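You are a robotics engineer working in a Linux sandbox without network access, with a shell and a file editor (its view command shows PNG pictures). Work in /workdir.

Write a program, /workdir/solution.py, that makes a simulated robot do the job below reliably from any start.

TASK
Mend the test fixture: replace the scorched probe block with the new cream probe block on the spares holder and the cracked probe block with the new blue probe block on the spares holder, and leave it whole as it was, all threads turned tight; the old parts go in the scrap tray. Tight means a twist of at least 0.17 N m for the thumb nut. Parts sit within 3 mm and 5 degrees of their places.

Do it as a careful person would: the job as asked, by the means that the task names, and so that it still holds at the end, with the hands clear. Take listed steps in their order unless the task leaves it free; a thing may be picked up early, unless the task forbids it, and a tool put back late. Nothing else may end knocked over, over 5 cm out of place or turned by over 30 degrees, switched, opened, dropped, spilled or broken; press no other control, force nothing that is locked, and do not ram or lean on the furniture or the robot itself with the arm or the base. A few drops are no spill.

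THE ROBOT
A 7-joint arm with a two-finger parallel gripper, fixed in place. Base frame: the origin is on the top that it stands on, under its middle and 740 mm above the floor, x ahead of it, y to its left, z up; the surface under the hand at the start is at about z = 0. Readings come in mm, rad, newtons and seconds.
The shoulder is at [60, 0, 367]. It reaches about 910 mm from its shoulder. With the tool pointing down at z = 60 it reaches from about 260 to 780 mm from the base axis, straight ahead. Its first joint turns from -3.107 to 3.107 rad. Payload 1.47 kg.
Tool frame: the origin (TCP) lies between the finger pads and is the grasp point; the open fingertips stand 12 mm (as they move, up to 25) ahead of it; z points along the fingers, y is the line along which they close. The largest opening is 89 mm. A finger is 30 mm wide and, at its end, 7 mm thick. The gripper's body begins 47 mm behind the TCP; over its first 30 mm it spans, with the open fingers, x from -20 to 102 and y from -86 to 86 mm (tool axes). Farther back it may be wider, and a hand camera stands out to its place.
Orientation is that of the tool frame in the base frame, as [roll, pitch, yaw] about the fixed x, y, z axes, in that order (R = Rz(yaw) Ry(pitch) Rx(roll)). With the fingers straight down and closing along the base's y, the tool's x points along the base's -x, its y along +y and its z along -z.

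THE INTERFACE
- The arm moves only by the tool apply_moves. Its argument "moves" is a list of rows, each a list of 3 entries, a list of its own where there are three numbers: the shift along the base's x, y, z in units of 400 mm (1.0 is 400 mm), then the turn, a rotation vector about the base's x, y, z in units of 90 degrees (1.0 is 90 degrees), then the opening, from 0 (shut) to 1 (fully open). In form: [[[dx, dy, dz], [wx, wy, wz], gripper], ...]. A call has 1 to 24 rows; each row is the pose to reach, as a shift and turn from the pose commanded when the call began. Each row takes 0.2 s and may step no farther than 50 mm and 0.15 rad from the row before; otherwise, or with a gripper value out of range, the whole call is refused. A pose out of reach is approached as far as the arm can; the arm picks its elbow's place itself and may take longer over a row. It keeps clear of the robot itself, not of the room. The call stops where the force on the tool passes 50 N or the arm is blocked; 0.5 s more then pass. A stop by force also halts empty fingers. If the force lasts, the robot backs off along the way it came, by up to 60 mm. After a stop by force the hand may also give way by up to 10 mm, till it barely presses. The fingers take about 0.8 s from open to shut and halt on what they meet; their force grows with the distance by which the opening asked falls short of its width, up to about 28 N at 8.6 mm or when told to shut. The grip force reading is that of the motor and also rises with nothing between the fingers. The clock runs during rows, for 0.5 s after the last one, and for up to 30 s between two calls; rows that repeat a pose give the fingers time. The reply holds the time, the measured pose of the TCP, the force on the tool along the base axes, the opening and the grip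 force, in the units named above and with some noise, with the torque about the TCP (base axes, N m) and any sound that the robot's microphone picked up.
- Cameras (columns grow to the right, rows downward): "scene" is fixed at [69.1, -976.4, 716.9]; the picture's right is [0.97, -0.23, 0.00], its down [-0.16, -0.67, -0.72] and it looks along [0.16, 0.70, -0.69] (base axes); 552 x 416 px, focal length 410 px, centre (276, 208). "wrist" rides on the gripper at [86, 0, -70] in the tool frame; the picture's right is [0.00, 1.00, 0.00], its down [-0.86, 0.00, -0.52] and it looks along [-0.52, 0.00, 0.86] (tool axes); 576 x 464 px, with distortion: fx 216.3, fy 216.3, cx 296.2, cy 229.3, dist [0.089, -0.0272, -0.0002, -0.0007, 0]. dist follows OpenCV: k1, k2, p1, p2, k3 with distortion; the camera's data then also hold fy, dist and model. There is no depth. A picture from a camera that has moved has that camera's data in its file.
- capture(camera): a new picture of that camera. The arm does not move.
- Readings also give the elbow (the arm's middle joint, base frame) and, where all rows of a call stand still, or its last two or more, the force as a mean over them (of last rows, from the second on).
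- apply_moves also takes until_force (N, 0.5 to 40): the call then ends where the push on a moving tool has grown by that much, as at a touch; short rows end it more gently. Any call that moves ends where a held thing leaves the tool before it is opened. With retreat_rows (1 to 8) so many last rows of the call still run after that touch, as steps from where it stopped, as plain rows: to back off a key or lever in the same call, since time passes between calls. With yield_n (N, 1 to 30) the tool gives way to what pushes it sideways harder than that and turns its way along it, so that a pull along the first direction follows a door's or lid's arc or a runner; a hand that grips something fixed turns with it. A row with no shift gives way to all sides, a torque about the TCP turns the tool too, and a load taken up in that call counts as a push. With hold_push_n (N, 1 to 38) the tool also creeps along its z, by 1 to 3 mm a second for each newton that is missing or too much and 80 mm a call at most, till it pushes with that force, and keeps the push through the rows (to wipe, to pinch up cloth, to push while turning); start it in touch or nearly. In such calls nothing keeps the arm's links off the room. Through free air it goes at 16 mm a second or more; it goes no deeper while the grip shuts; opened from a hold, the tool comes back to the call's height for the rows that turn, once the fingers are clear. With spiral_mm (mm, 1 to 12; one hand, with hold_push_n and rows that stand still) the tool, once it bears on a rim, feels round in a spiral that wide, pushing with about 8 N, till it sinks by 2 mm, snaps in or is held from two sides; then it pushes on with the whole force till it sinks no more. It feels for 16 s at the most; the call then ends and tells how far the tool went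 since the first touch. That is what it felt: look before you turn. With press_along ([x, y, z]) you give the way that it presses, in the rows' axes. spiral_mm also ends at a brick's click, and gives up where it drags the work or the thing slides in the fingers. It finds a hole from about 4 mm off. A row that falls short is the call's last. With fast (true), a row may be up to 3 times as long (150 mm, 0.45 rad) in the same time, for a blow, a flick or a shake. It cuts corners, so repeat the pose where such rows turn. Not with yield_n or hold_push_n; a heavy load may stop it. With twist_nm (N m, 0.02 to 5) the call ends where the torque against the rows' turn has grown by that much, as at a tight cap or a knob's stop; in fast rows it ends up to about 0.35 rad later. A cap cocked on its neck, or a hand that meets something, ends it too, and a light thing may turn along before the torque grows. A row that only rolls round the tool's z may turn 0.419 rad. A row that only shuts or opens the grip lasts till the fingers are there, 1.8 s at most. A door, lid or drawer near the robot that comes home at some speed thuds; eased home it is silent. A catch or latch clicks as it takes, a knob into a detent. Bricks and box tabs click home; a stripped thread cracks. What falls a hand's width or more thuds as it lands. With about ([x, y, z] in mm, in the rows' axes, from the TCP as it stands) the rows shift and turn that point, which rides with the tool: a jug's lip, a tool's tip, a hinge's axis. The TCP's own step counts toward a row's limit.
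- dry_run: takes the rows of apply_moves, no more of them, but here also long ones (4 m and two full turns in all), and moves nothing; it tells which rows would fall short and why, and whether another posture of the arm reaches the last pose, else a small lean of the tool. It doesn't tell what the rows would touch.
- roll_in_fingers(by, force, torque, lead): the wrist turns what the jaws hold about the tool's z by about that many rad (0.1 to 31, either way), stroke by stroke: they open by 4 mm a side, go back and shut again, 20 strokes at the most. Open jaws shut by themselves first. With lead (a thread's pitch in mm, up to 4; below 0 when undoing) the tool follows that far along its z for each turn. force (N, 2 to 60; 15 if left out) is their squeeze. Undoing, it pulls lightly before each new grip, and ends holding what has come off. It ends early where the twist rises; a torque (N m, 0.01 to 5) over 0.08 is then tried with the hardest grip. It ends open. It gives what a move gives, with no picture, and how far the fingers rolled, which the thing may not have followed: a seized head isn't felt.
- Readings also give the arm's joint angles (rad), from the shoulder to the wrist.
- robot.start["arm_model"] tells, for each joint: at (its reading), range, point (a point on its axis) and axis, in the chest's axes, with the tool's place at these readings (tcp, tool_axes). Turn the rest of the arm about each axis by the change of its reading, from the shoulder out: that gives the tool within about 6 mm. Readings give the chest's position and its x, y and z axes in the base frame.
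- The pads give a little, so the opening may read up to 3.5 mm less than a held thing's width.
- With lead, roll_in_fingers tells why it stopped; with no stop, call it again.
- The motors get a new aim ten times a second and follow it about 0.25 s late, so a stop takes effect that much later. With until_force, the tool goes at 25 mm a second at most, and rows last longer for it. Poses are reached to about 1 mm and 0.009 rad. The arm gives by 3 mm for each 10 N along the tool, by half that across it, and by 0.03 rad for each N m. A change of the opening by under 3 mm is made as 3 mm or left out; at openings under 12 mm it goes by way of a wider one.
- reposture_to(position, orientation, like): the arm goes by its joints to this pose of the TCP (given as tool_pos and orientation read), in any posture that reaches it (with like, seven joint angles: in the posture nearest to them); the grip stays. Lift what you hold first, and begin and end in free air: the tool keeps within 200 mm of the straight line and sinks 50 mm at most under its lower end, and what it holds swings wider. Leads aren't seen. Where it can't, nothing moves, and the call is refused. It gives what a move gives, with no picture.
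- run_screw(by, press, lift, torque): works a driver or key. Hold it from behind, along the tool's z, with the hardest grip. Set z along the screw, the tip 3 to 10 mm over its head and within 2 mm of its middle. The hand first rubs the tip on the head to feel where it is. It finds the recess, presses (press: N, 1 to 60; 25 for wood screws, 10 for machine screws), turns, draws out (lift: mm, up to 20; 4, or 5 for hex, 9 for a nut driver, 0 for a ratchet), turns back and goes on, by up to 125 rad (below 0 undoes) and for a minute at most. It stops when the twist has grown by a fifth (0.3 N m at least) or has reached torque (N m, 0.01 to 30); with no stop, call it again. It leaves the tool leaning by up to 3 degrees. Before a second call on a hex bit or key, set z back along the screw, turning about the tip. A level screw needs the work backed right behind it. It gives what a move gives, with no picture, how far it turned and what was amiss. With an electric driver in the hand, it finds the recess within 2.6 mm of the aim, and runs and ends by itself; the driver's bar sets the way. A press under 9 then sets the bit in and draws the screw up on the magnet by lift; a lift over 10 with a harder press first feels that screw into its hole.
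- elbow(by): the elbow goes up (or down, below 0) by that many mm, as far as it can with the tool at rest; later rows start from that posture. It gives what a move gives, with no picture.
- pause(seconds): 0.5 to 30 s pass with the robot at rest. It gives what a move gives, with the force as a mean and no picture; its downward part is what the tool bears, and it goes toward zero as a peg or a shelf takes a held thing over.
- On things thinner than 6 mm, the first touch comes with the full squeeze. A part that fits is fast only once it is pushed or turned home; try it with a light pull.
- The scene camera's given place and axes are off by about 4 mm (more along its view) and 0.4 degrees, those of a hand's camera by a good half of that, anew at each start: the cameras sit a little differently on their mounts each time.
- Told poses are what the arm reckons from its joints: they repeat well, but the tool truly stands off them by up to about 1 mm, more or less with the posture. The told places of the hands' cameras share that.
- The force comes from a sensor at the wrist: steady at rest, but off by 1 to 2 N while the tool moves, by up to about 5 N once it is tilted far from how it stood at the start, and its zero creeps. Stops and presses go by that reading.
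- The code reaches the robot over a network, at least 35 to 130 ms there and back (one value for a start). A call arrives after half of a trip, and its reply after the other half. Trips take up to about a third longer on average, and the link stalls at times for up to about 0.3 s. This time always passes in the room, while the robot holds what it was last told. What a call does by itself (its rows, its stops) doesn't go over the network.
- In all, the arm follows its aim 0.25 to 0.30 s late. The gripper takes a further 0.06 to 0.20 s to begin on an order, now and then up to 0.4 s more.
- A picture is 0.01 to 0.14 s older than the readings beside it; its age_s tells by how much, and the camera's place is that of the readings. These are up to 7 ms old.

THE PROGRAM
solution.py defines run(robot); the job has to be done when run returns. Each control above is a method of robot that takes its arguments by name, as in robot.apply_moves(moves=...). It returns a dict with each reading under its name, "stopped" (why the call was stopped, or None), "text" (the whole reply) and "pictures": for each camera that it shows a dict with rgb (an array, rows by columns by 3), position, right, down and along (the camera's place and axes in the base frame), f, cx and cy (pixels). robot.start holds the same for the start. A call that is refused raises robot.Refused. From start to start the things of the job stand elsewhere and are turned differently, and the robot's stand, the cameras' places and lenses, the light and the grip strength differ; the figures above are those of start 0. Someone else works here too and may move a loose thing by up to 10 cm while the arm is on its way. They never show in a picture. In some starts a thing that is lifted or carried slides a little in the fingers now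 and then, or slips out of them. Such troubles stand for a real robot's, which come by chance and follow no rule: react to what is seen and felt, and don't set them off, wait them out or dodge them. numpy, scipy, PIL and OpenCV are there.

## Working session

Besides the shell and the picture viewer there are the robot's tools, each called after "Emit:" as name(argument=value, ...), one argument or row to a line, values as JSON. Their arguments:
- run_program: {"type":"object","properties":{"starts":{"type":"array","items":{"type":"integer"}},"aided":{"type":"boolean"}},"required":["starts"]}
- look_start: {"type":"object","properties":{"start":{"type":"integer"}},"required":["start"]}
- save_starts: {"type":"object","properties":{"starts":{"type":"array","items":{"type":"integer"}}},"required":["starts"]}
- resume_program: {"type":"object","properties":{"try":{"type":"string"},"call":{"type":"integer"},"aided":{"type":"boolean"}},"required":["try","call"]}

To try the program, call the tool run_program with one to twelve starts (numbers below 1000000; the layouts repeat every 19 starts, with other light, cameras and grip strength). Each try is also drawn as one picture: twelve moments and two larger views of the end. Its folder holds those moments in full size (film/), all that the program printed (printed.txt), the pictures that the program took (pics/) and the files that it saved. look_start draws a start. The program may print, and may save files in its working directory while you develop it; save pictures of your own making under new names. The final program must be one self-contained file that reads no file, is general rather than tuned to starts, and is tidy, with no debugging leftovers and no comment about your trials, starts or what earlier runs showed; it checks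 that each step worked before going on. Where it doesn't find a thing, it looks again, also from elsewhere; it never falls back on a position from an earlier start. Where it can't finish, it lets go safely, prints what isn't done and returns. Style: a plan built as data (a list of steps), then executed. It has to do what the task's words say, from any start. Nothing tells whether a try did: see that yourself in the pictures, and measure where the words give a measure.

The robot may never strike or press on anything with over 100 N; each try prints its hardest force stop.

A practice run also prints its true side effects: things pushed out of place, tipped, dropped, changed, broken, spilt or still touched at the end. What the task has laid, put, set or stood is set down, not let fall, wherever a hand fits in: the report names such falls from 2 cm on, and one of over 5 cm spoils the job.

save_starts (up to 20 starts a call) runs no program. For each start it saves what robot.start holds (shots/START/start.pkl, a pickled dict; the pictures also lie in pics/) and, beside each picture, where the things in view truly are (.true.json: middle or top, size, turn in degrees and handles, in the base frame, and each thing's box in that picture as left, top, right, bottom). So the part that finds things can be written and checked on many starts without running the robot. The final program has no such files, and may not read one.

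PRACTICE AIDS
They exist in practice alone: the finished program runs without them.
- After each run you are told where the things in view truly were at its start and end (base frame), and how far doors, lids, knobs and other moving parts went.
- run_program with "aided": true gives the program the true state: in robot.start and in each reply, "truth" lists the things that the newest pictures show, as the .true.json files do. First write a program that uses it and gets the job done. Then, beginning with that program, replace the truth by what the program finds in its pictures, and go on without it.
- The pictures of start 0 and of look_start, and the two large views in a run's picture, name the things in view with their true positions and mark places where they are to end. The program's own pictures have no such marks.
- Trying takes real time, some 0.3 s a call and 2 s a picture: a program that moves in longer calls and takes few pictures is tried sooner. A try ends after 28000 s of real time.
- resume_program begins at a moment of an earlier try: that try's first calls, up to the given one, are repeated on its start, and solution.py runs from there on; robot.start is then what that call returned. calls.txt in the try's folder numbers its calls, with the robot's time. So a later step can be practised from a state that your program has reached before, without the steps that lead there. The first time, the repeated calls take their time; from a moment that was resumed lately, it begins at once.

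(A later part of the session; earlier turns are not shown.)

View /workdir/pics/m0.png

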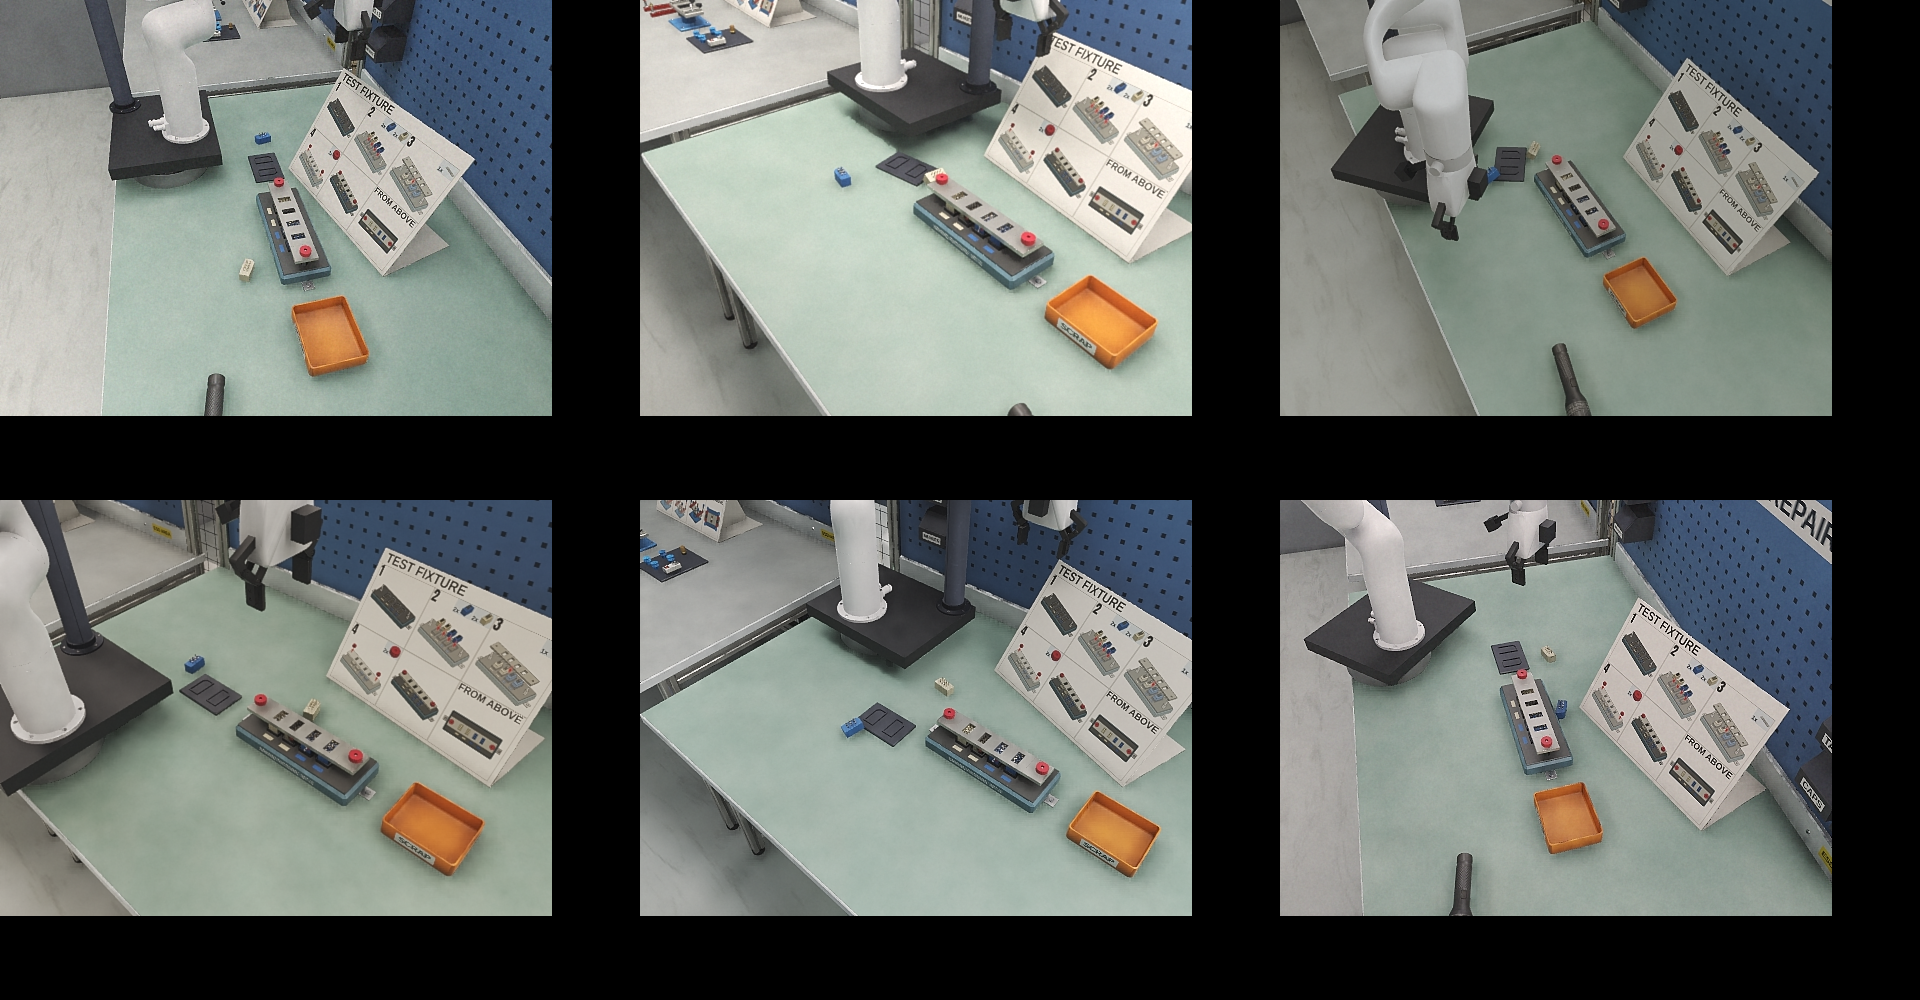

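View /workdir/pics/m6.png

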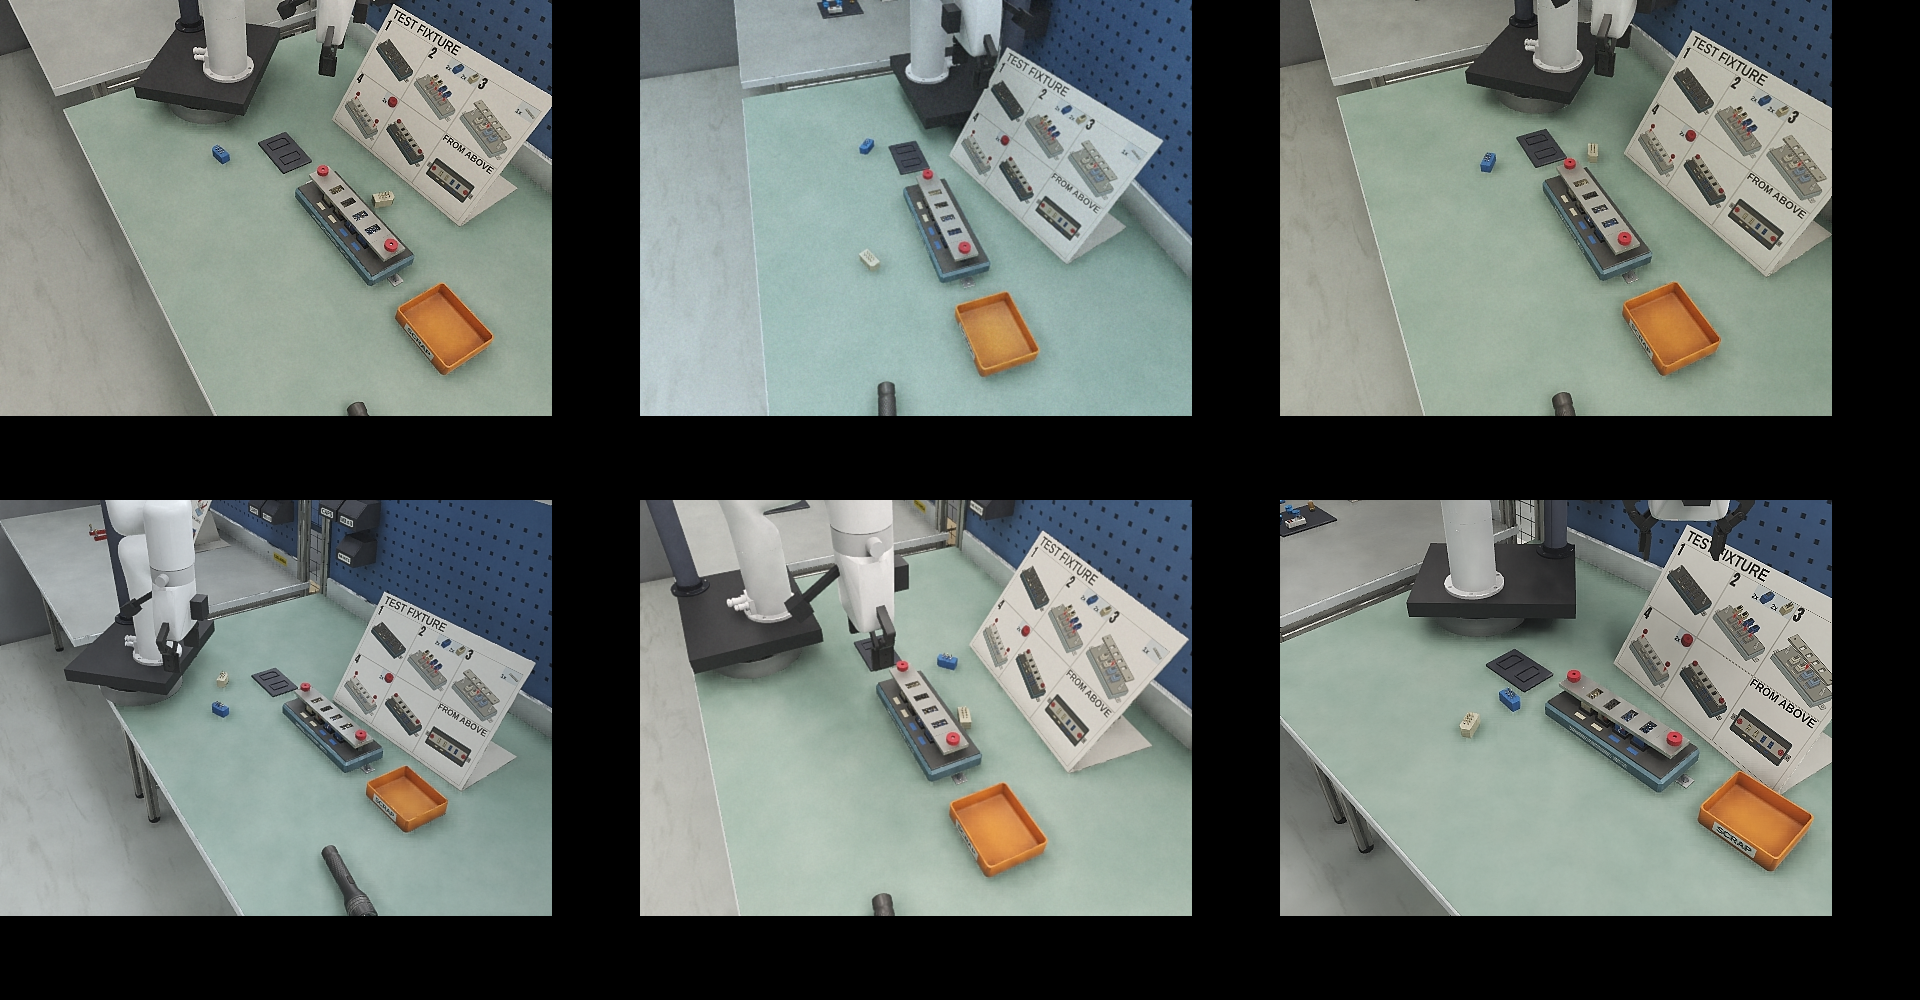

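View /workdir/pics/m12.png

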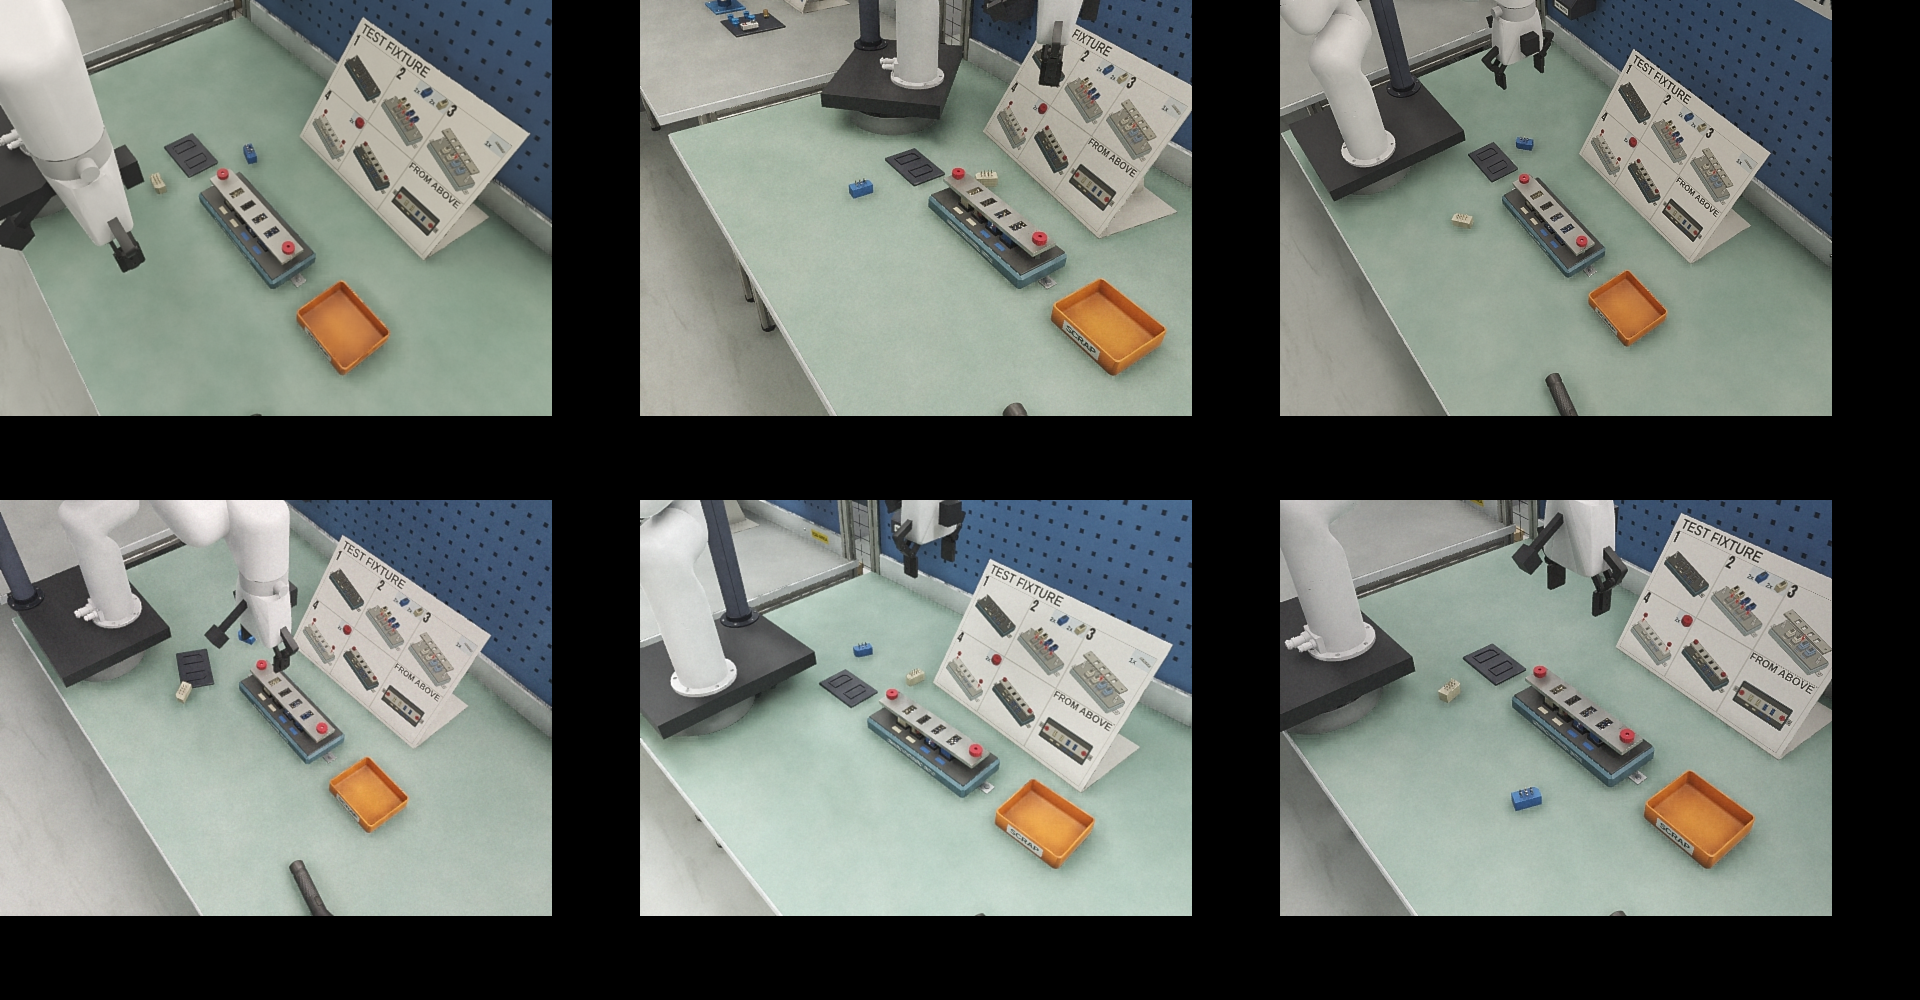

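```bash
mkdir -p /workdir/dev; cd /workdir; cat > dev/lib0.py <<'E'
import numpy as np, pickle
from scipy.spatial.transform import Rotation as Rot
def Rz(a): return Rot.from_rotvec([0,0,a]).as_matrix()
def down(yaw,pitch=0.0):
    # camera looks horizontally along yaw; pitch>0 leans the fingers the way the camera looks
    return Rz(yaw)@np.diag([-1.,1,-1])@Rot.from_rotvec([0,-pitch,0]).as_matrix()
def wrap(a): return (a+np.pi)%(2*np.pi)-np.pi
class Arm:
    def __init__(s,robot):
        s.r=robot; s.last=robot.start; s.sync(); s.g=s.last['gripper_width']/88.8; s.g=min(1,s.g); s.n=0
    def sync(s):
        s.p=np.array(s.last['tool_pos'],float); s.R=Rot.from_euler('xyz',s.last['orientation']).as_matrix()
    def meas(s):
        return np.array(s.last['tool_pos'],float), Rot.from_euler('xyz',s.last['orientation']).as_matrix()
    def go(s,p=None,R=None,g=None,step=40,hold=1,verbose=False,**kw):
        p=s.p if p is None else np.array(p,float); R=s.R if R is None else R; g=s.g if g is None else g
        yaw0=np.arctan2(s.R[1,1],s.R[0,1]); yaw1=np.arctan2(R[1,1],R[0,1]); dy=wrap(yaw1-yaw0)
        b0=np.arctan2(s.p[1],s.p[0]-60); b1=np.arctan2(p[1],p[0]-60)
        j7=s.last['joint angles'][6]+wrap(b1-b0)-dy
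        if abs(j7)>3.1: dy+=2*np.pi*np.sign(j7)
        rest=Rot.from_matrix((Rz(dy)@s.R).T@R).as_rotvec()
        n=max(1,int(np.ceil(max(np.linalg.norm(p-s.p)/step,(abs(dy)+np.linalg.norm(rest))/0.14))))
        way=[(s.p+(p-s.p)*t,Rz(dy*t)@s.R@Rot.from_rotvec(rest*t).as_matrix()) for t in np.arange(1,n+1)/n]+[(p,R)]*hold
        for i in range(0,len(way),20):
            ch=way[i:i+20]
            rows=[[list((a-s.p)/400),list(Rot.from_matrix(b@s.R.T).as_rotvec()/(np.pi/2)),float(g)] for a,b in ch]
            s.last=s.r.apply_moves(moves=rows,**kw)
            if verbose or s.last['stopped']: print(s.last['text'],'STOP',s.last['stopped'],list(s.last['pictures']))
            s.p,s.R=ch[-1]; s.g=g
            if s.last['stopped']: s.sync(); break
        return s.last
    def snap(s,name,cam='wrist'):
        r=s.r.capture(camera=cam)
        pickle.dump(dict(r,arm=dict(s.last,pictures=None)),open(f'{name}.pkl','wb'))
        return r
E
cat > dev/e1.py <<'E'
def run(robot):
    a=Arm(robot)
    T=robot.start['truth']; print(type(T), T if isinstance(T,dict) else T[:2])
    c=np.array([260,-350,0.])
    a.go([380,-131,350],verbose=True)
    a.go([300,-280,300],down(np.radians(14),0.2),verbose=True); r=a.snap('leaf0'); print(r.keys(), r['text'])
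    a.go([340,-200,200],down(np.radians(14),0.3)); a.snap('leaf1')
    a.go([370,-300,190],down(np.radians(14),0.3)); a.snap('leaf2')
    a.go([380,-390,190],down(np.radians(14),0.3)); a.snap('leaf3')
    a.go([260,-350,200],down(0)); a.snap('f0')
    a.go([260,-350,110],down(0)); a.snap('f1')
    a.go([230,-350,100],down(0,0.5)); a.snap('f2')
    a.go([260,-260,110],down(0)); a.snap('f3')
    a.go([260,-440,110],down(0)); a.snap('f4')
    a.go([142,-433,150],down(0),verbose=True)
    a.go([142,-433,60],down(np.radians(61))); a.snap('b0')
    a.go([142,-433,60],down(np.radians(151))); a.snap('b1')
    a.go([142,-433,60],down(np.radians(241)),verbose=True); a.snap('b2')
    a.go([142,-433,150]);a.go(g=0,hold=4,verbose=True); a.snap('shut')
E
cat dev/lib0.py dev/e1.py > solution.py
```

```text
(no output)
```

Emit:
run_program(
  starts=[0],
  aided=true,
)

```text
start 0: the program ran to its end; ended at 33 s after 29 calls; force stops 0; side effects: none; picture: runs/003_start0/film.png
truly, at the start (base frame, mm): cream probe block middle [260.0, -290.0, 51.0], turned -90.0 degrees; cream probe block middle [142.0, -433.0, 17.0], turned -29.0 degrees; blue probe block middle [280.0, 44.0, 17.0], turned 102.0 degrees; blue probe block middle [260.0, -410.0, 51.0], turned -90.0 degrees; guide plate middle [260.0, -350.0, 60.0], turned -90.0 degrees; thumb nut middle [260.0, -238.0, 72.0], turned -90.0 degrees; thumb nut middle [260.0, -462.0, 72.0], turned -90.0 degrees; scorched probe block middle [260.0, -330.0, 51.0], turned -90.0 degrees; cracked probe block middle [260.0, -370.0, 51.0], turned -90.0 degrees; scrap top [260.0, -620.0, 4.0], turned -90.0 degrees; leaflet middle [464.0, -285.0, 133.0], turned -76.0 degrees; spares holder middle [260.0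, -85.0, 6.0], turned -90.0 degrees
truly, at the end (base frame, mm): cream probe block middle [260.0, -290.0, 51.0], turned -90.0 degrees; cream probe block middle [142.0, -433.0, 17.0], turned -29.0 degrees; blue probe block middle [280.0, 44.0, 17.0], turned 102.0 degrees; blue probe block middle [260.0, -410.0, 51.0], turned -90.0 degrees; guide plate middle [260.0, -350.0, 60.0], turned -90.0 degrees; thumb nut middle [260.0, -238.0, 72.0], turned -90.0 degrees; thumb nut middle [260.0, -462.0, 72.0], turned -90.0 degrees; scorched probe block middle [260.0, -330.0, 51.0], turned -90.0 degrees; cracked probe block middle [260.0, -370.0, 51.0], turned -90.0 degrees; scrap top [260.0, -620.0, 4.0], turned -90.0 degrees; scrap tray middle [260.0, -620.0, 18.0], turned -90.0 degrees; leaflet middle [464.0, -285.0, 133.0], turned -76.0 degrees; torch middle [30.0, -730.0, 22.0], turned -103.0 degrees; spares holder middle [260.0, -85.0, 6.0], turned -90.0 degrees
: -90.0, 'tilt': 0, 'foot_top_z': [34.0, 67.0]}, {'name': 'cream probe block', 'centre': [142.0, -433.0, 17.0], 'size': [22.0, 44.0, 33.0], 'yaw': -29.0, 'tilt': 0, 'foot_top_z': [0.0, 33.0]}]
clock: 1.2
tool_pos: [380.2, -130.8, 349.7]
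orientation: [-3.14, 0.0, 3.14]
contact_force: [0.0, -0.2, -0.3]
moment: [0.03, 0.01, 0.01]
gripper_width: 88.8
grasp_force: 0.1
joint angles: [-0.944, -0.499, 0.476, 2.391, 0.236, 1.21, 2.539]
elbow: [21.0, 94.1, 647.1]
joints allow a turn about the tool's z of: [1.396, -6.283]
chest position: [0.0, -0.0, 367.1]
chest axes: [[1.0, 0.0, 0.0], [0.0, 1.0, 0.0], [0.0, 0.0, 1.0]] STOP None []
clock: 3.2
tool_pos: [299.6, -280.3, 299.7]
orientation: [-3.138, 0.201, -2.896]
contact_force: [-0.1, -0.5, -0.1]
moment: [0.08, -0.01, 0.03]
gripper_width: 88.8
grasp_force: 0.0
joint angles: [-1.012, -0.367, 0.051, 2.512, 0.255, 0.937, 1.785]
elbow: [32.9, 48.9, 658.8]
joints allow a turn about the tool's z of: [1.396, -5.934]
chest position: [0.0, -0.0, 367.1]
chest axes: [[1.0, 0.0, 0.0], [0.0, 1.0, 0.0], [0.0, 0.0, 1.0]] STOP None []
dict_keys(['stopped', 'text', 'taken', 'truth', 'pictures']) taken
clock: 19.4
tool_pos: [142.1, -432.5, 149.7]
orientation: [-3.14, 0.0, -3.14]
contact_force: [0.1, -0.1, -0.2]
moment: [0.02, 0.03, 0.01]
gripper_width: 88.8
grasp_force: 0.1
joint angles: [-1.311, 0.213, -0.07, 2.356, 0.028, 0.571, 1.738]
elbow: [85.1, -110.0, 642.0]
joints allow a turn about the tool's z of: [1.396, -5.585]
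chest position: [0.0, -0.0, 367.1]
chest axes: [[1.0, 0.0, 0.0], [0.0, 1.0, 0.0], [0.0, 0.0, 1.0]] STOP None []
clock: 28.6
tool_pos: [142.5, -432.5, 59.9]
orientation: [3.14, 0.002, 1.066]
contact_force: [-0.2, 0.0, -0.1]
moment: [0.0, -0.03, 0.0]
gripper_width: 88.8
grasp_force: 0.0
joint angles: [-2.168, 0.639, 0.707, 2.276, -0.887, 0.522, -1.817]
elbow: [-27.9, -190.0, 579.0]
joints allow a turn about the tool's z of: [6.283, -1.396]
chest position: [0.0, -0.0, 367.1]
chest axes: [[1.0, 0.0, 0.0], [0.0, 1.0, 0.0], [0.0, 0.0, 1.0]] STOP None []
clock: 32.7
tool_pos: [142.2, -432.1, 149.6]
orientation: [3.14, 0.002, 1.065]
contact_force: [-0.5, -0.3, -0.3]
mean force: [-0.53, -0.33, -0.28]
moment: [0.05, -0.07, 0.0]
gripper_width: 0.0
grasp_force: 22.6
joint angles: [-2.396, 0.403, 0.998, 2.33, -0.565, 0.661, -2.039]
elbow: [-14.2, -128.1, 625.1]
joints allow a turn about the tool's z of: [5.411, -1.396]
chest position: [0.0, -0.0, 367.1]
chest axes: [[1.0, 0.0, 0.0], [0.0, 1.0, 0.0], [0.0, 0.0, 1.0]] STOP None []
```

```bash
cd /workdir; ls runs/003_start0 runs/003_start0/*/ ; cat runs/003_start0/calls.txt | head -12 | cut -c1-200
cat > dev/mos.py <<'E'
import sys,pickle,numpy as np,cv2
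def load(f):
    if f.endswith('.pkl'):
        d=pickle.load(open(f,'rb'))
        if 'pictures' in d: d=list(d['pictures'].values())[0]
        return d['rgb'][...,::-1]
    return cv2.imread(f)
out,cols,scale=sys.argv[1],int(sys.argv[2]),float(sys.argv[3])
ims=[]
for f in sys.argv[4:]:
    crop=None
    if ':' in f: f,c=f.split(':'); crop=list(map(int,c.split(',')))
    im=load(f)
    if crop: im=im[crop[1]:crop[3],crop[0]:crop[2]]
    ims.append(cv2.resize(im,None,fx=scale,fy=scale,interpolation=cv2.INTER_CUBIC if scale>=1 else cv2.INTER_AREA))
h=max(i.shape[0] for i in ims); w=max(i.shape[1] for i in ims); rows=-(-len(ims)//cols)
W=np.zeros((rows*h,cols*w,3),np.uint8)
for k,i in enumerate(ims): W[k//cols*h:k//cols*h+i.shape[0],k%cols*w:k%cols*w+i.shape[1]]=i
cv2.imwrite(out,W)
E
cd runs/003_start0; D=$(dirname $(find . -name leaf0.pkl)); python3 ../../dev/mos.py /workdir/pics/a.png 2 1.5 $D/leaf{0,1,2,3}.pkl;  python3 ../../dev/mos.py /workdir/pics/b.png 2 1.5 $D/f{1,2,3,4}.pkl
```

```text
runs/003_start0:
b0.pkl
b1.pkl
b2.pkl
calls.txt
f0.pkl
f1.pkl
f2.pkl
f3.pkl
f4.pkl
film
film.png
leaf0.pkl
leaf1.pkl
leaf2.pkl
leaf3.pkl
pics
printed.txt
shut.pkl
solution.py

runs/003_start0/film/:
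00_0s.png
01_5s.png
02_5s.png
03_10s.png
04_10s.png
05_16s.png
06_16s.png
07_22s.png
08_22s.png
09_29s.png
10_29s.png
11_33s.png

runs/003_start0/pics/:
000_scene.json
000_scene.png
000_wrist.json
000_wrist.png
003_wrist.json
003_wrist.png
006_wrist.json
006_wrist.png
008_wrist.json
008_wrist.png
010_wrist.json
010_wrist.png
013_wrist.json
013_wrist.png
015_wrist.json
015_wrist.png
017_wrist.json
017_wrist.png
020_wrist.json
020_wrist.png
022_wrist.json
022_wrist.png
026_wrist.json
026_wrist.png
028_wrist.json
028_wrist.png
031_wrist.json
031_wrist.png
034_wrist.json
034_wrist.png
1 1.2 s apply_moves
2 3.2 s apply_moves
3 3.4 s capture
4 5.1 s apply_moves
5 5.2 s capture
6 6.8 s apply_moves
7 7.0 s capture
8 8.5 s apply_moves
9 8.7 s capture
10 10.4 s apply_moves
11 10.5 s capture
12 12.0 s apply_moves
```

View /workdir/pics/a.png

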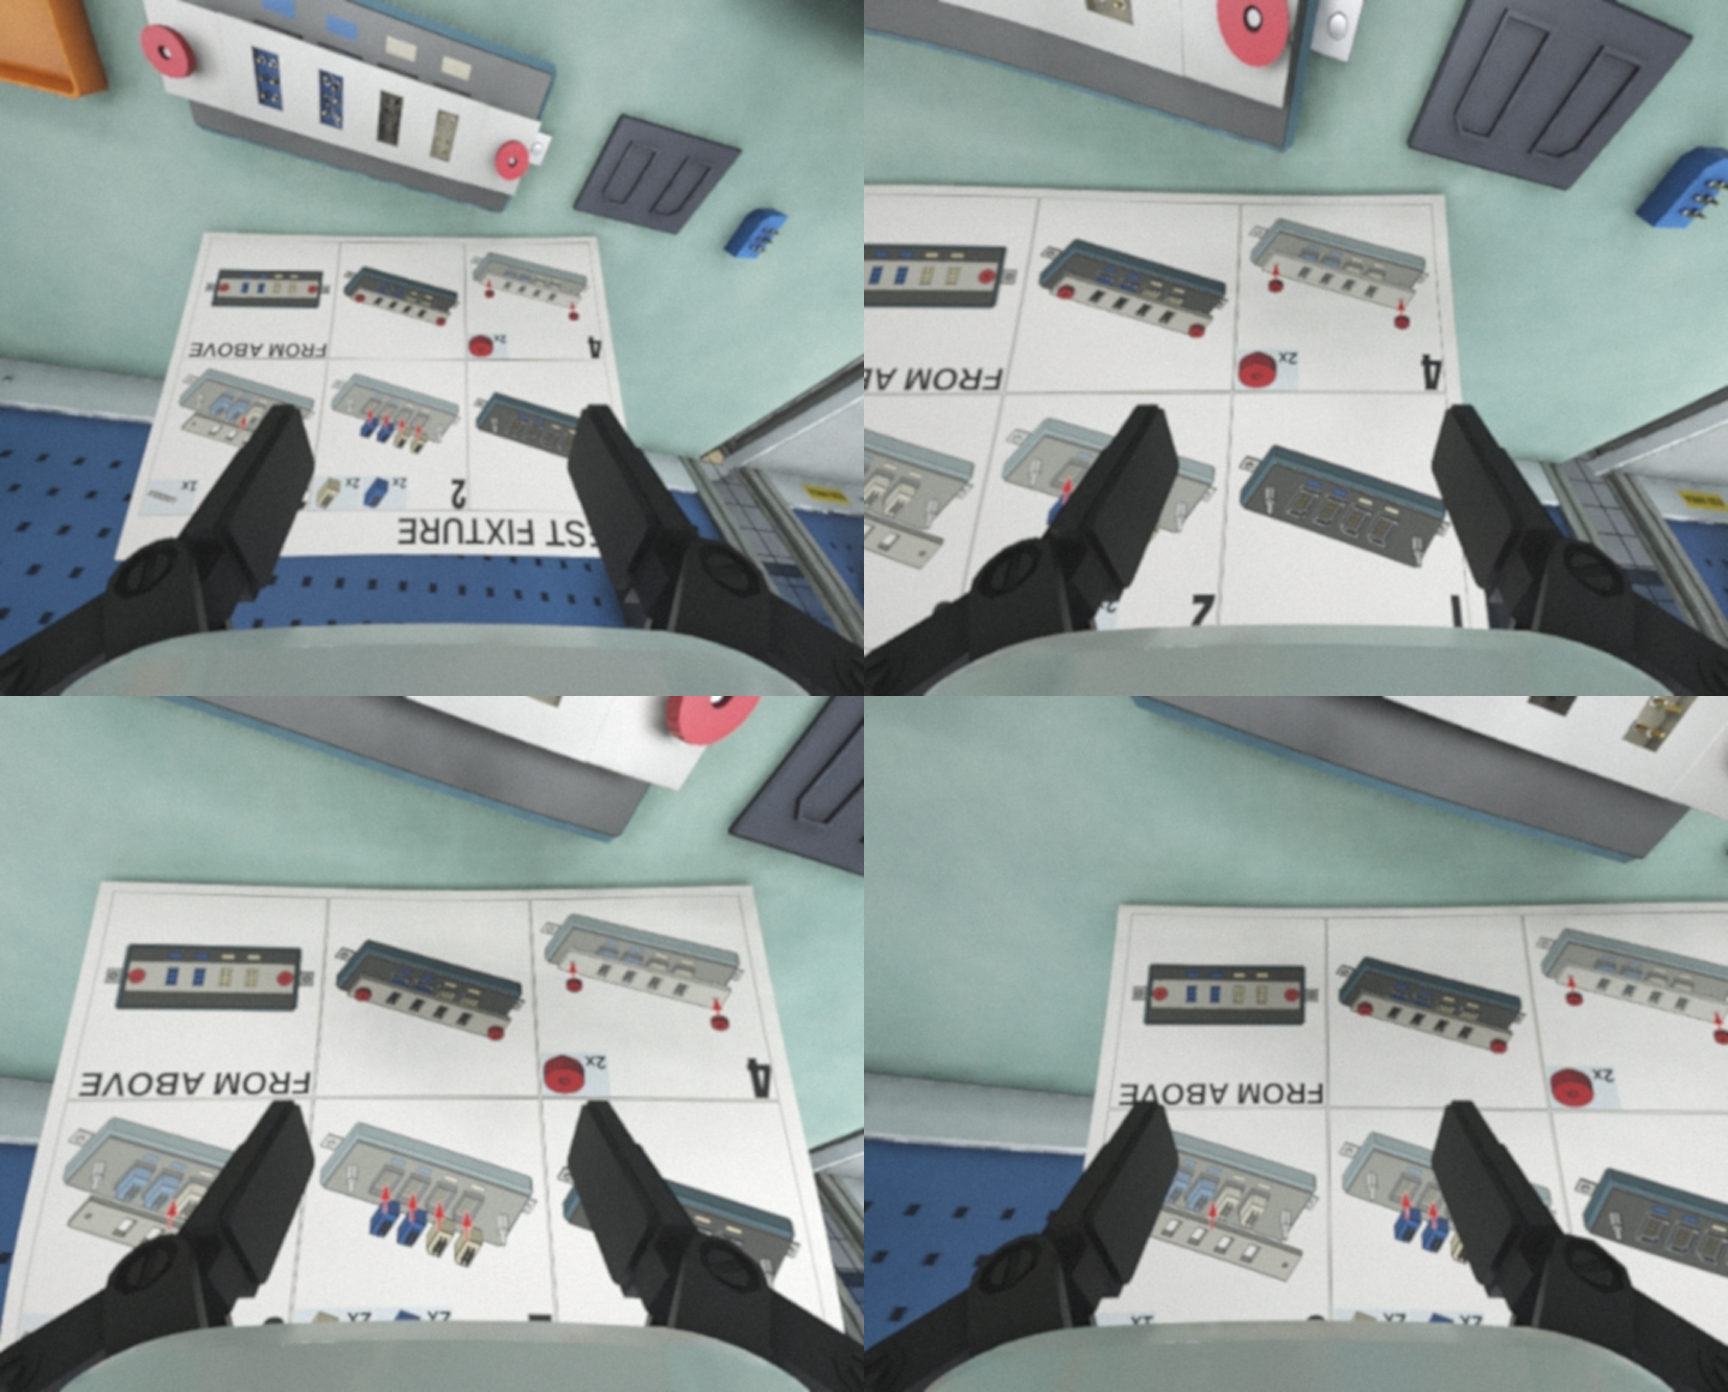

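View /workdir/pics/b.png

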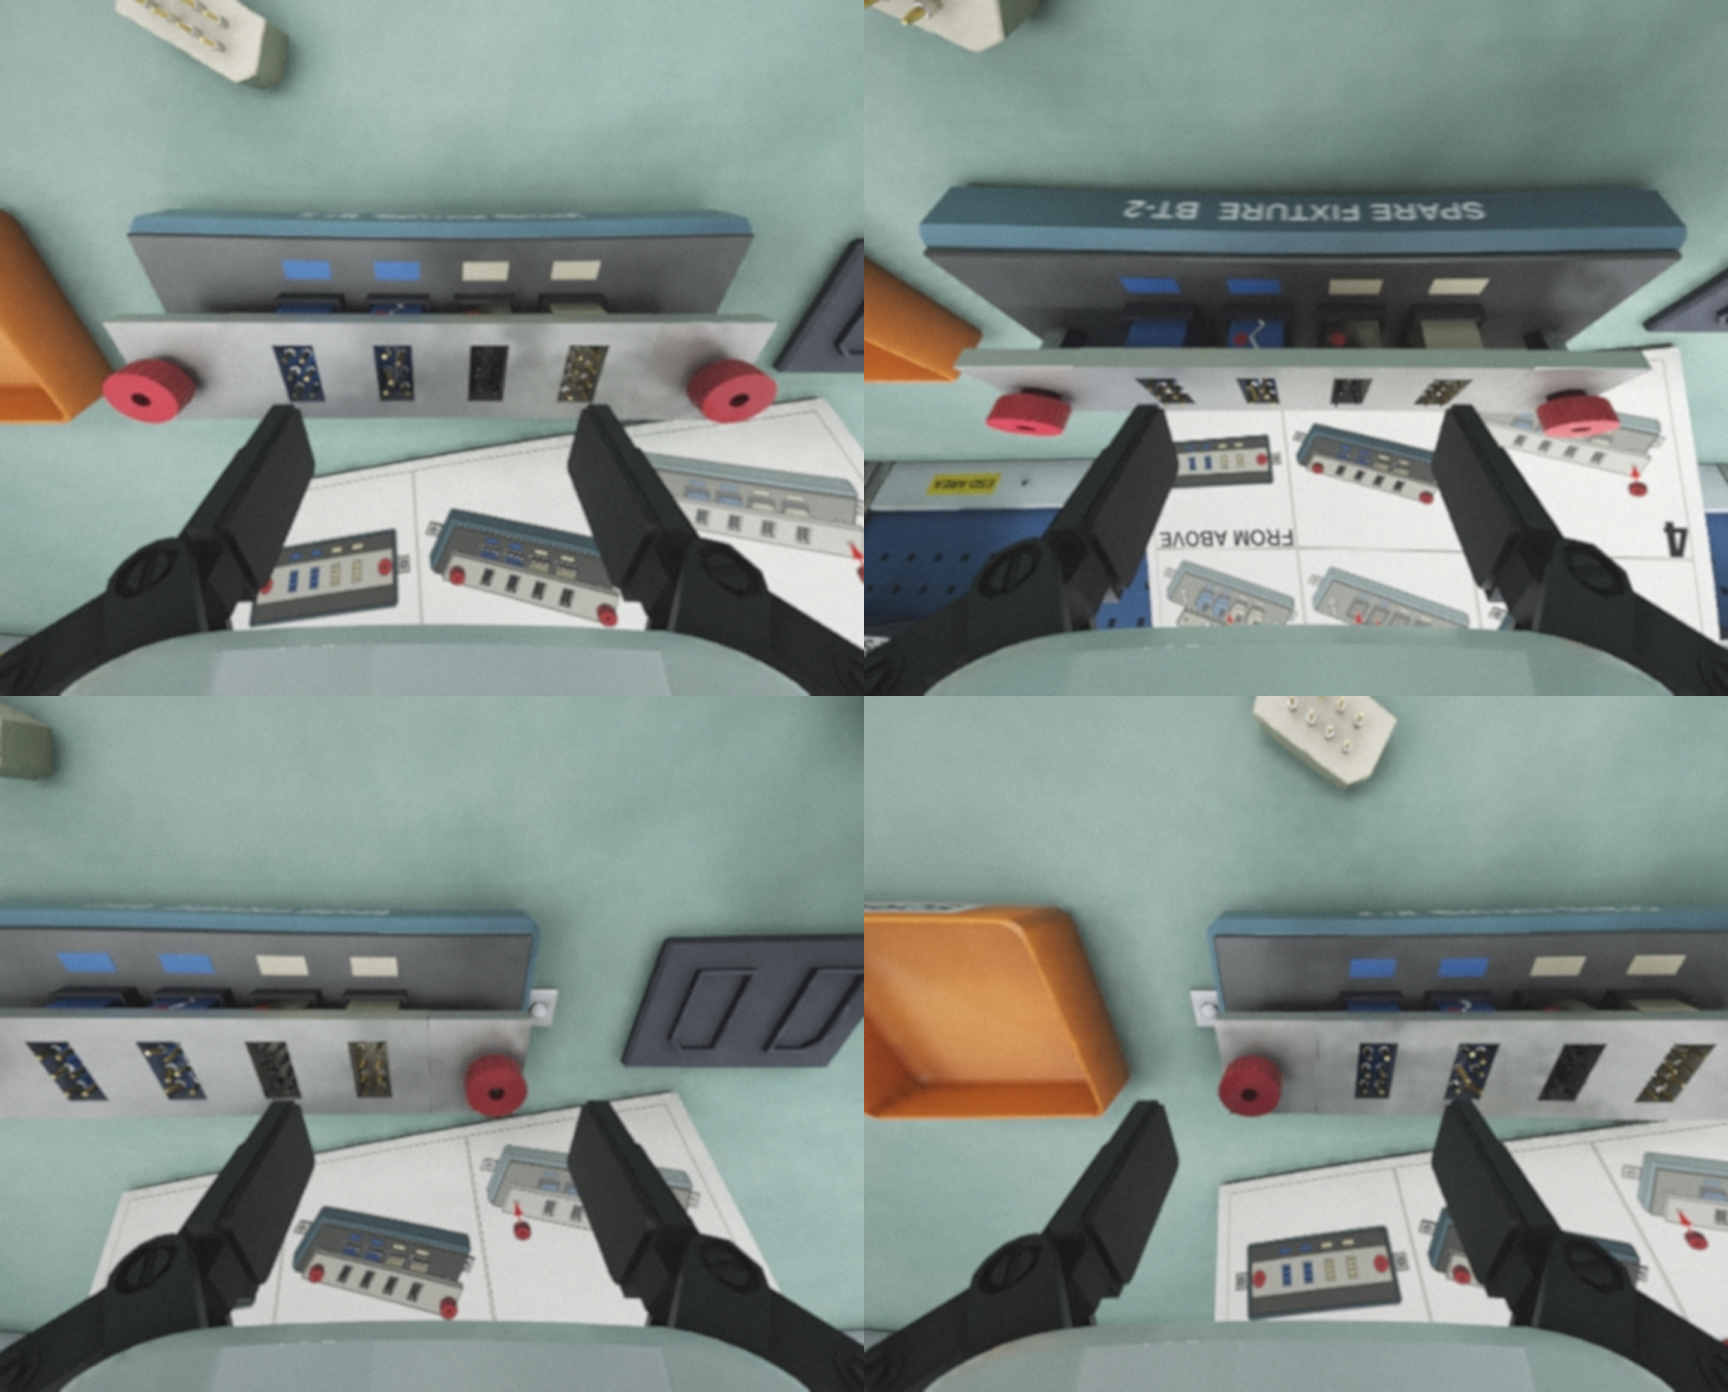

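```bash
cd /workdir/runs/003_start0; python3 ../../dev/mos.py /workdir/pics/a.png 3 3 b0.pkl:216,160,376,310 b1.pkl:216,160,376,310 b2.pkl:216,160,376,310 shut.pkl:216,200,376,350 f2.pkl:200,150,360,300 leaf1.pkl:360,0,520,130
```

```text
(no output)
```

View /workdir/pics/a.png

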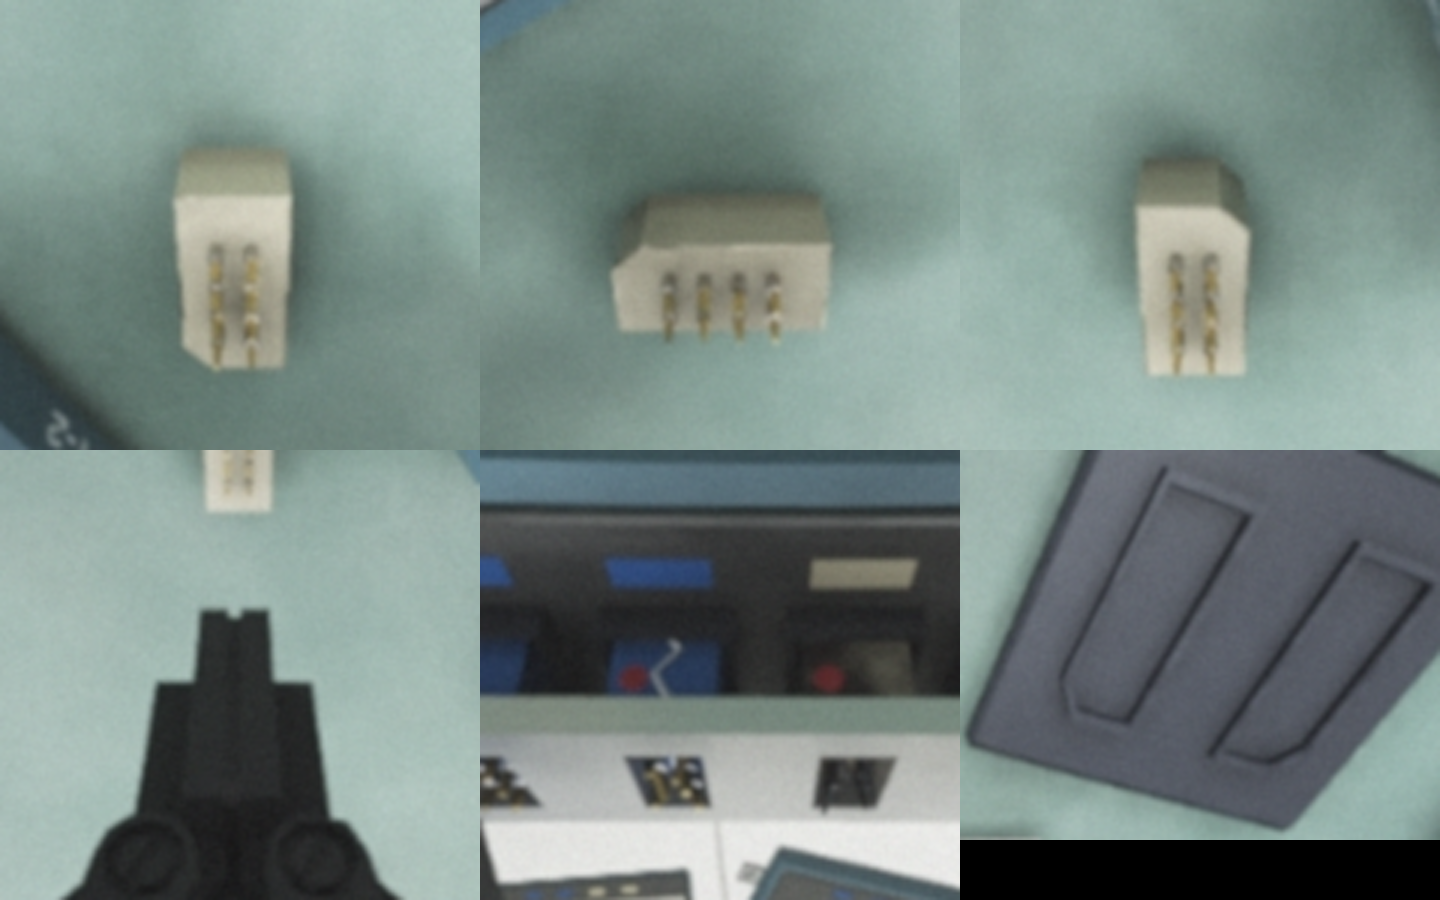

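```bash
cd /workdir; cat > dev/e2.py <<'E'
def short(r): 
    t=[l for l in r['text'].split('\n') if not l.startswith(('chest','elbow','joints allow','orient'))]
    print(' | '.join(t),'| STOP',r['stopped'],'| keys',[k for k in r if k not in ('text','clock','tool_pos','orientation','contact_force','moment','gripper_width','grasp_force','joint angles','elbow','chest position','chest axes','pictures','stopped','truth')])
def run(robot):
    a=Arm(robot)
    a.go([300,-200,300],down(np.radians(0)))
    a.go([100,-550,200],down(np.radians(0)))
    for w in (88.8,70,58,50,44,32,24,12,0):
        a.go([100,-550,32],g=w/88.8,hold=4)
        r=a.go([100,-550,5],until_force=3,step=2); 
        print('W',w,r['gripper_width'],r['tool_pos'],r['contact_force'])
        a.go([100,-550,32]); a.snap(f'w{int(w)}')
    a.go([100,-550,150],g=0.5)
    a.go([260,-462,150],down(0))
    short(a.go([260,-462,90],hold=2))
    a.snap('n0')
    short(a.go(g=0,hold=3)); a.snap('n1')
    r=robot.roll_in_fingers(by=-31,force=20,torque=0.5,lead=-1.0); short(r); a.last=r; a.sync(); a.snap('n2')
    print([t for t in r['truth'] if 'nut' in t['name']])
E
cat dev/lib0.py dev/e2.py > solution.py
```

```text
(no output)
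```

Emit:
run_program(
  starts=[0],
  aided=true,
)

```text
start 0: the program ran to its end; ended at 124 s after 46 calls; force stops 0; side effects: none; picture: runs/004_start0/film.png
truly, at the start (base frame, mm): cream probe block middle [260.0, -290.0, 51.0], turned -90.0 degrees; cream probe block middle [142.0, -433.0, 17.0], turned -29.0 degrees; blue probe block middle [280.0, 44.0, 17.0], turned 102.0 degrees; blue probe block middle [260.0, -410.0, 51.0], turned -90.0 degrees; guide plate middle [260.0, -350.0, 60.0], turned -90.0 degrees; thumb nut middle [260.0, -238.0, 72.0], turned -90.0 degrees; thumb nut middle [260.0, -462.0, 72.0], turned -90.0 degrees; scorched probe block middle [260.0, -330.0, 51.0], turned -90.0 degrees; cracked probe block middle [260.0, -370.0, 51.0], turned -90.0 degrees; scrap top [260.0, -620.0, 4.0], turned -90.0 degrees; leaflet middle [464.0, -285.0, 133.0], turned -76.0 degrees; spares holder middle [260.0, -85.0, 6.0], turned -90.0 degrees
truly, at the end (base frame, mm): cream probe block middle [260.0, -290.0, 51.0], turned -90.0 degrees; cream probe block middle [142.0, -433.0, 17.0], turned -29.0 degrees; blue probe block middle [260.0, -410.0, 51.0], turned -90.0 degrees; guide plate middle [260.0, -350.0, 60.0], turned -90.0 degrees; thumb nut middle [260.0, -238.0, 72.0], turned -90.0 degrees; thumb nut middle [260.0, -462.0, 75.0], turned -140.0 degrees; scorched probe block middle [260.0, -330.0, 51.0], turned -90.0 degrees; cracked probe block middle [260.0, -370.0, 51.0], turned -90.0 degrees; scrap top [260.0, -620.0, 4.0], turned -90.0 degrees; scrap tray middle [260.0, -620.0, 18.0], turned -90.0 degrees; leaflet middle [464.0, -285.0, 133.0], turned -76.0 degrees; torch middle [30.0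, -730.0, 22.0], turned -103.0 degrees; spares holder middle [260.0, -85.0, 6.0], turned -90.0 degrees
 -0.0, 367.1]
chest axes: [[1.0, 0.0, 0.0], [0.0, 1.0, 0.0], [0.0, 0.0, 1.0]]
stopped in row 5: the force on the tool changed by as much as was asked; the commanded pose now lies on the row's line, as far along as the tool got STOP stopped in row 5: the force on the tool changed by as much as was asked; the commanded pose now lies on the row's line, as far along as the tool got []
W 12 12.0 [99.7, -549.3, 25.4] [-0.1, -0.2, 0.2]
clock: 51.2
tool_pos: [100.3, -550.8, 24.6]
orientation: [3.141, 0.0, 3.14]
contact_force: [0.0, -0.3, 0.1]
moment: [0.03, 0.01, 0.0]
gripper_width: 0.0
grasp_force: 23.3
joint angles: [-1.414, 0.792, -0.084, 1.855, 0.124, 0.499, 1.56]
elbow: [94.1, -243.0, 534.8]
joints allow a turn about the tool's z of: [2.094, -5.411]
chest position: [0.0, -0.0, 367.1]
chest axes: [[1.0, 0.0, 0.0], [0.0, 1.0, 0.0], [0.0, 0.0, 1.0]]
stopped in row 6: the force on the tool changed by as much as was asked; the commanded pose now lies on the row's line, as far along as the tool got STOP stopped in row 6: the force on the tool changed by as much as was asked; the commanded pose now lies on the row's line, as far along as the tool got []
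W 0 0.0 [100.3, -550.8, 24.6] [0.0, -0.3, 0.1]
clock: 57.3 | tool_pos: [259.3, -461.2, 89.9] | contact_force: [0.0, -0.1, 0.2] | mean force: [0.11, -0.44, -0.13] | moment: [0.02, 0.02, 0.0] | gripper_width: 44.5 | grasp_force: 0.0 | joint angles: [-1.112, 0.515, -0.051, 2.11, 0.056, 0.518, 1.939] | STOP None | keys ['mean force', "joints allow a turn about the tool's z of"]
clock: 59.5 | tool_pos: [259.4, -462.2, 90.1] | contact_force: [0.6, -2.6, 0.1] | mean force: [0.4, -1.89, 0.03] | moment: [-0.03, 0.07, 0.0] | gripper_width: 24.1 | grasp_force: 28.4 | joint angles: [-1.112, 0.517, -0.051, 2.108, 0.056, 0.515, 1.939] | STOP None | keys ['mean force', "joints allow a turn about the tool's z of"]
clock: 124.0 | tool_pos: [259.8, -461.5, 94.0] | contact_force: [0.1, -0.3, 0.0] | mean force: [0.14, -0.24, 0.0] | moment: [0.05, 0.02, 0.0] | gripper_width: 35.6 | grasp_force: 0.0 | joint angles: [-1.681, 0.583, 0.517, 2.086, -0.522, 0.597, -3.067] | fingers rolled: -17.977 | strokes: 6 | STOP None | keys ['mean force', 'fingers rolled', 'strokes']
[{'name': 'thumb nut', 'centre': [260.0, -238.0, 72.0], 'size': [24.0, 24.0, 15.0], 'yaw': -90.0, 'tilt': 0, 'foot_top_z': [64.0, 79.0]}, {'name': 'thumb nut', 'centre': [260.0, -462.0, 75.0], 'size': [24.0, 24.0, 15.0], 'yaw': -140.0, 'tilt': 0, 'foot_top_z': [67.0, 82.0]}]
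```

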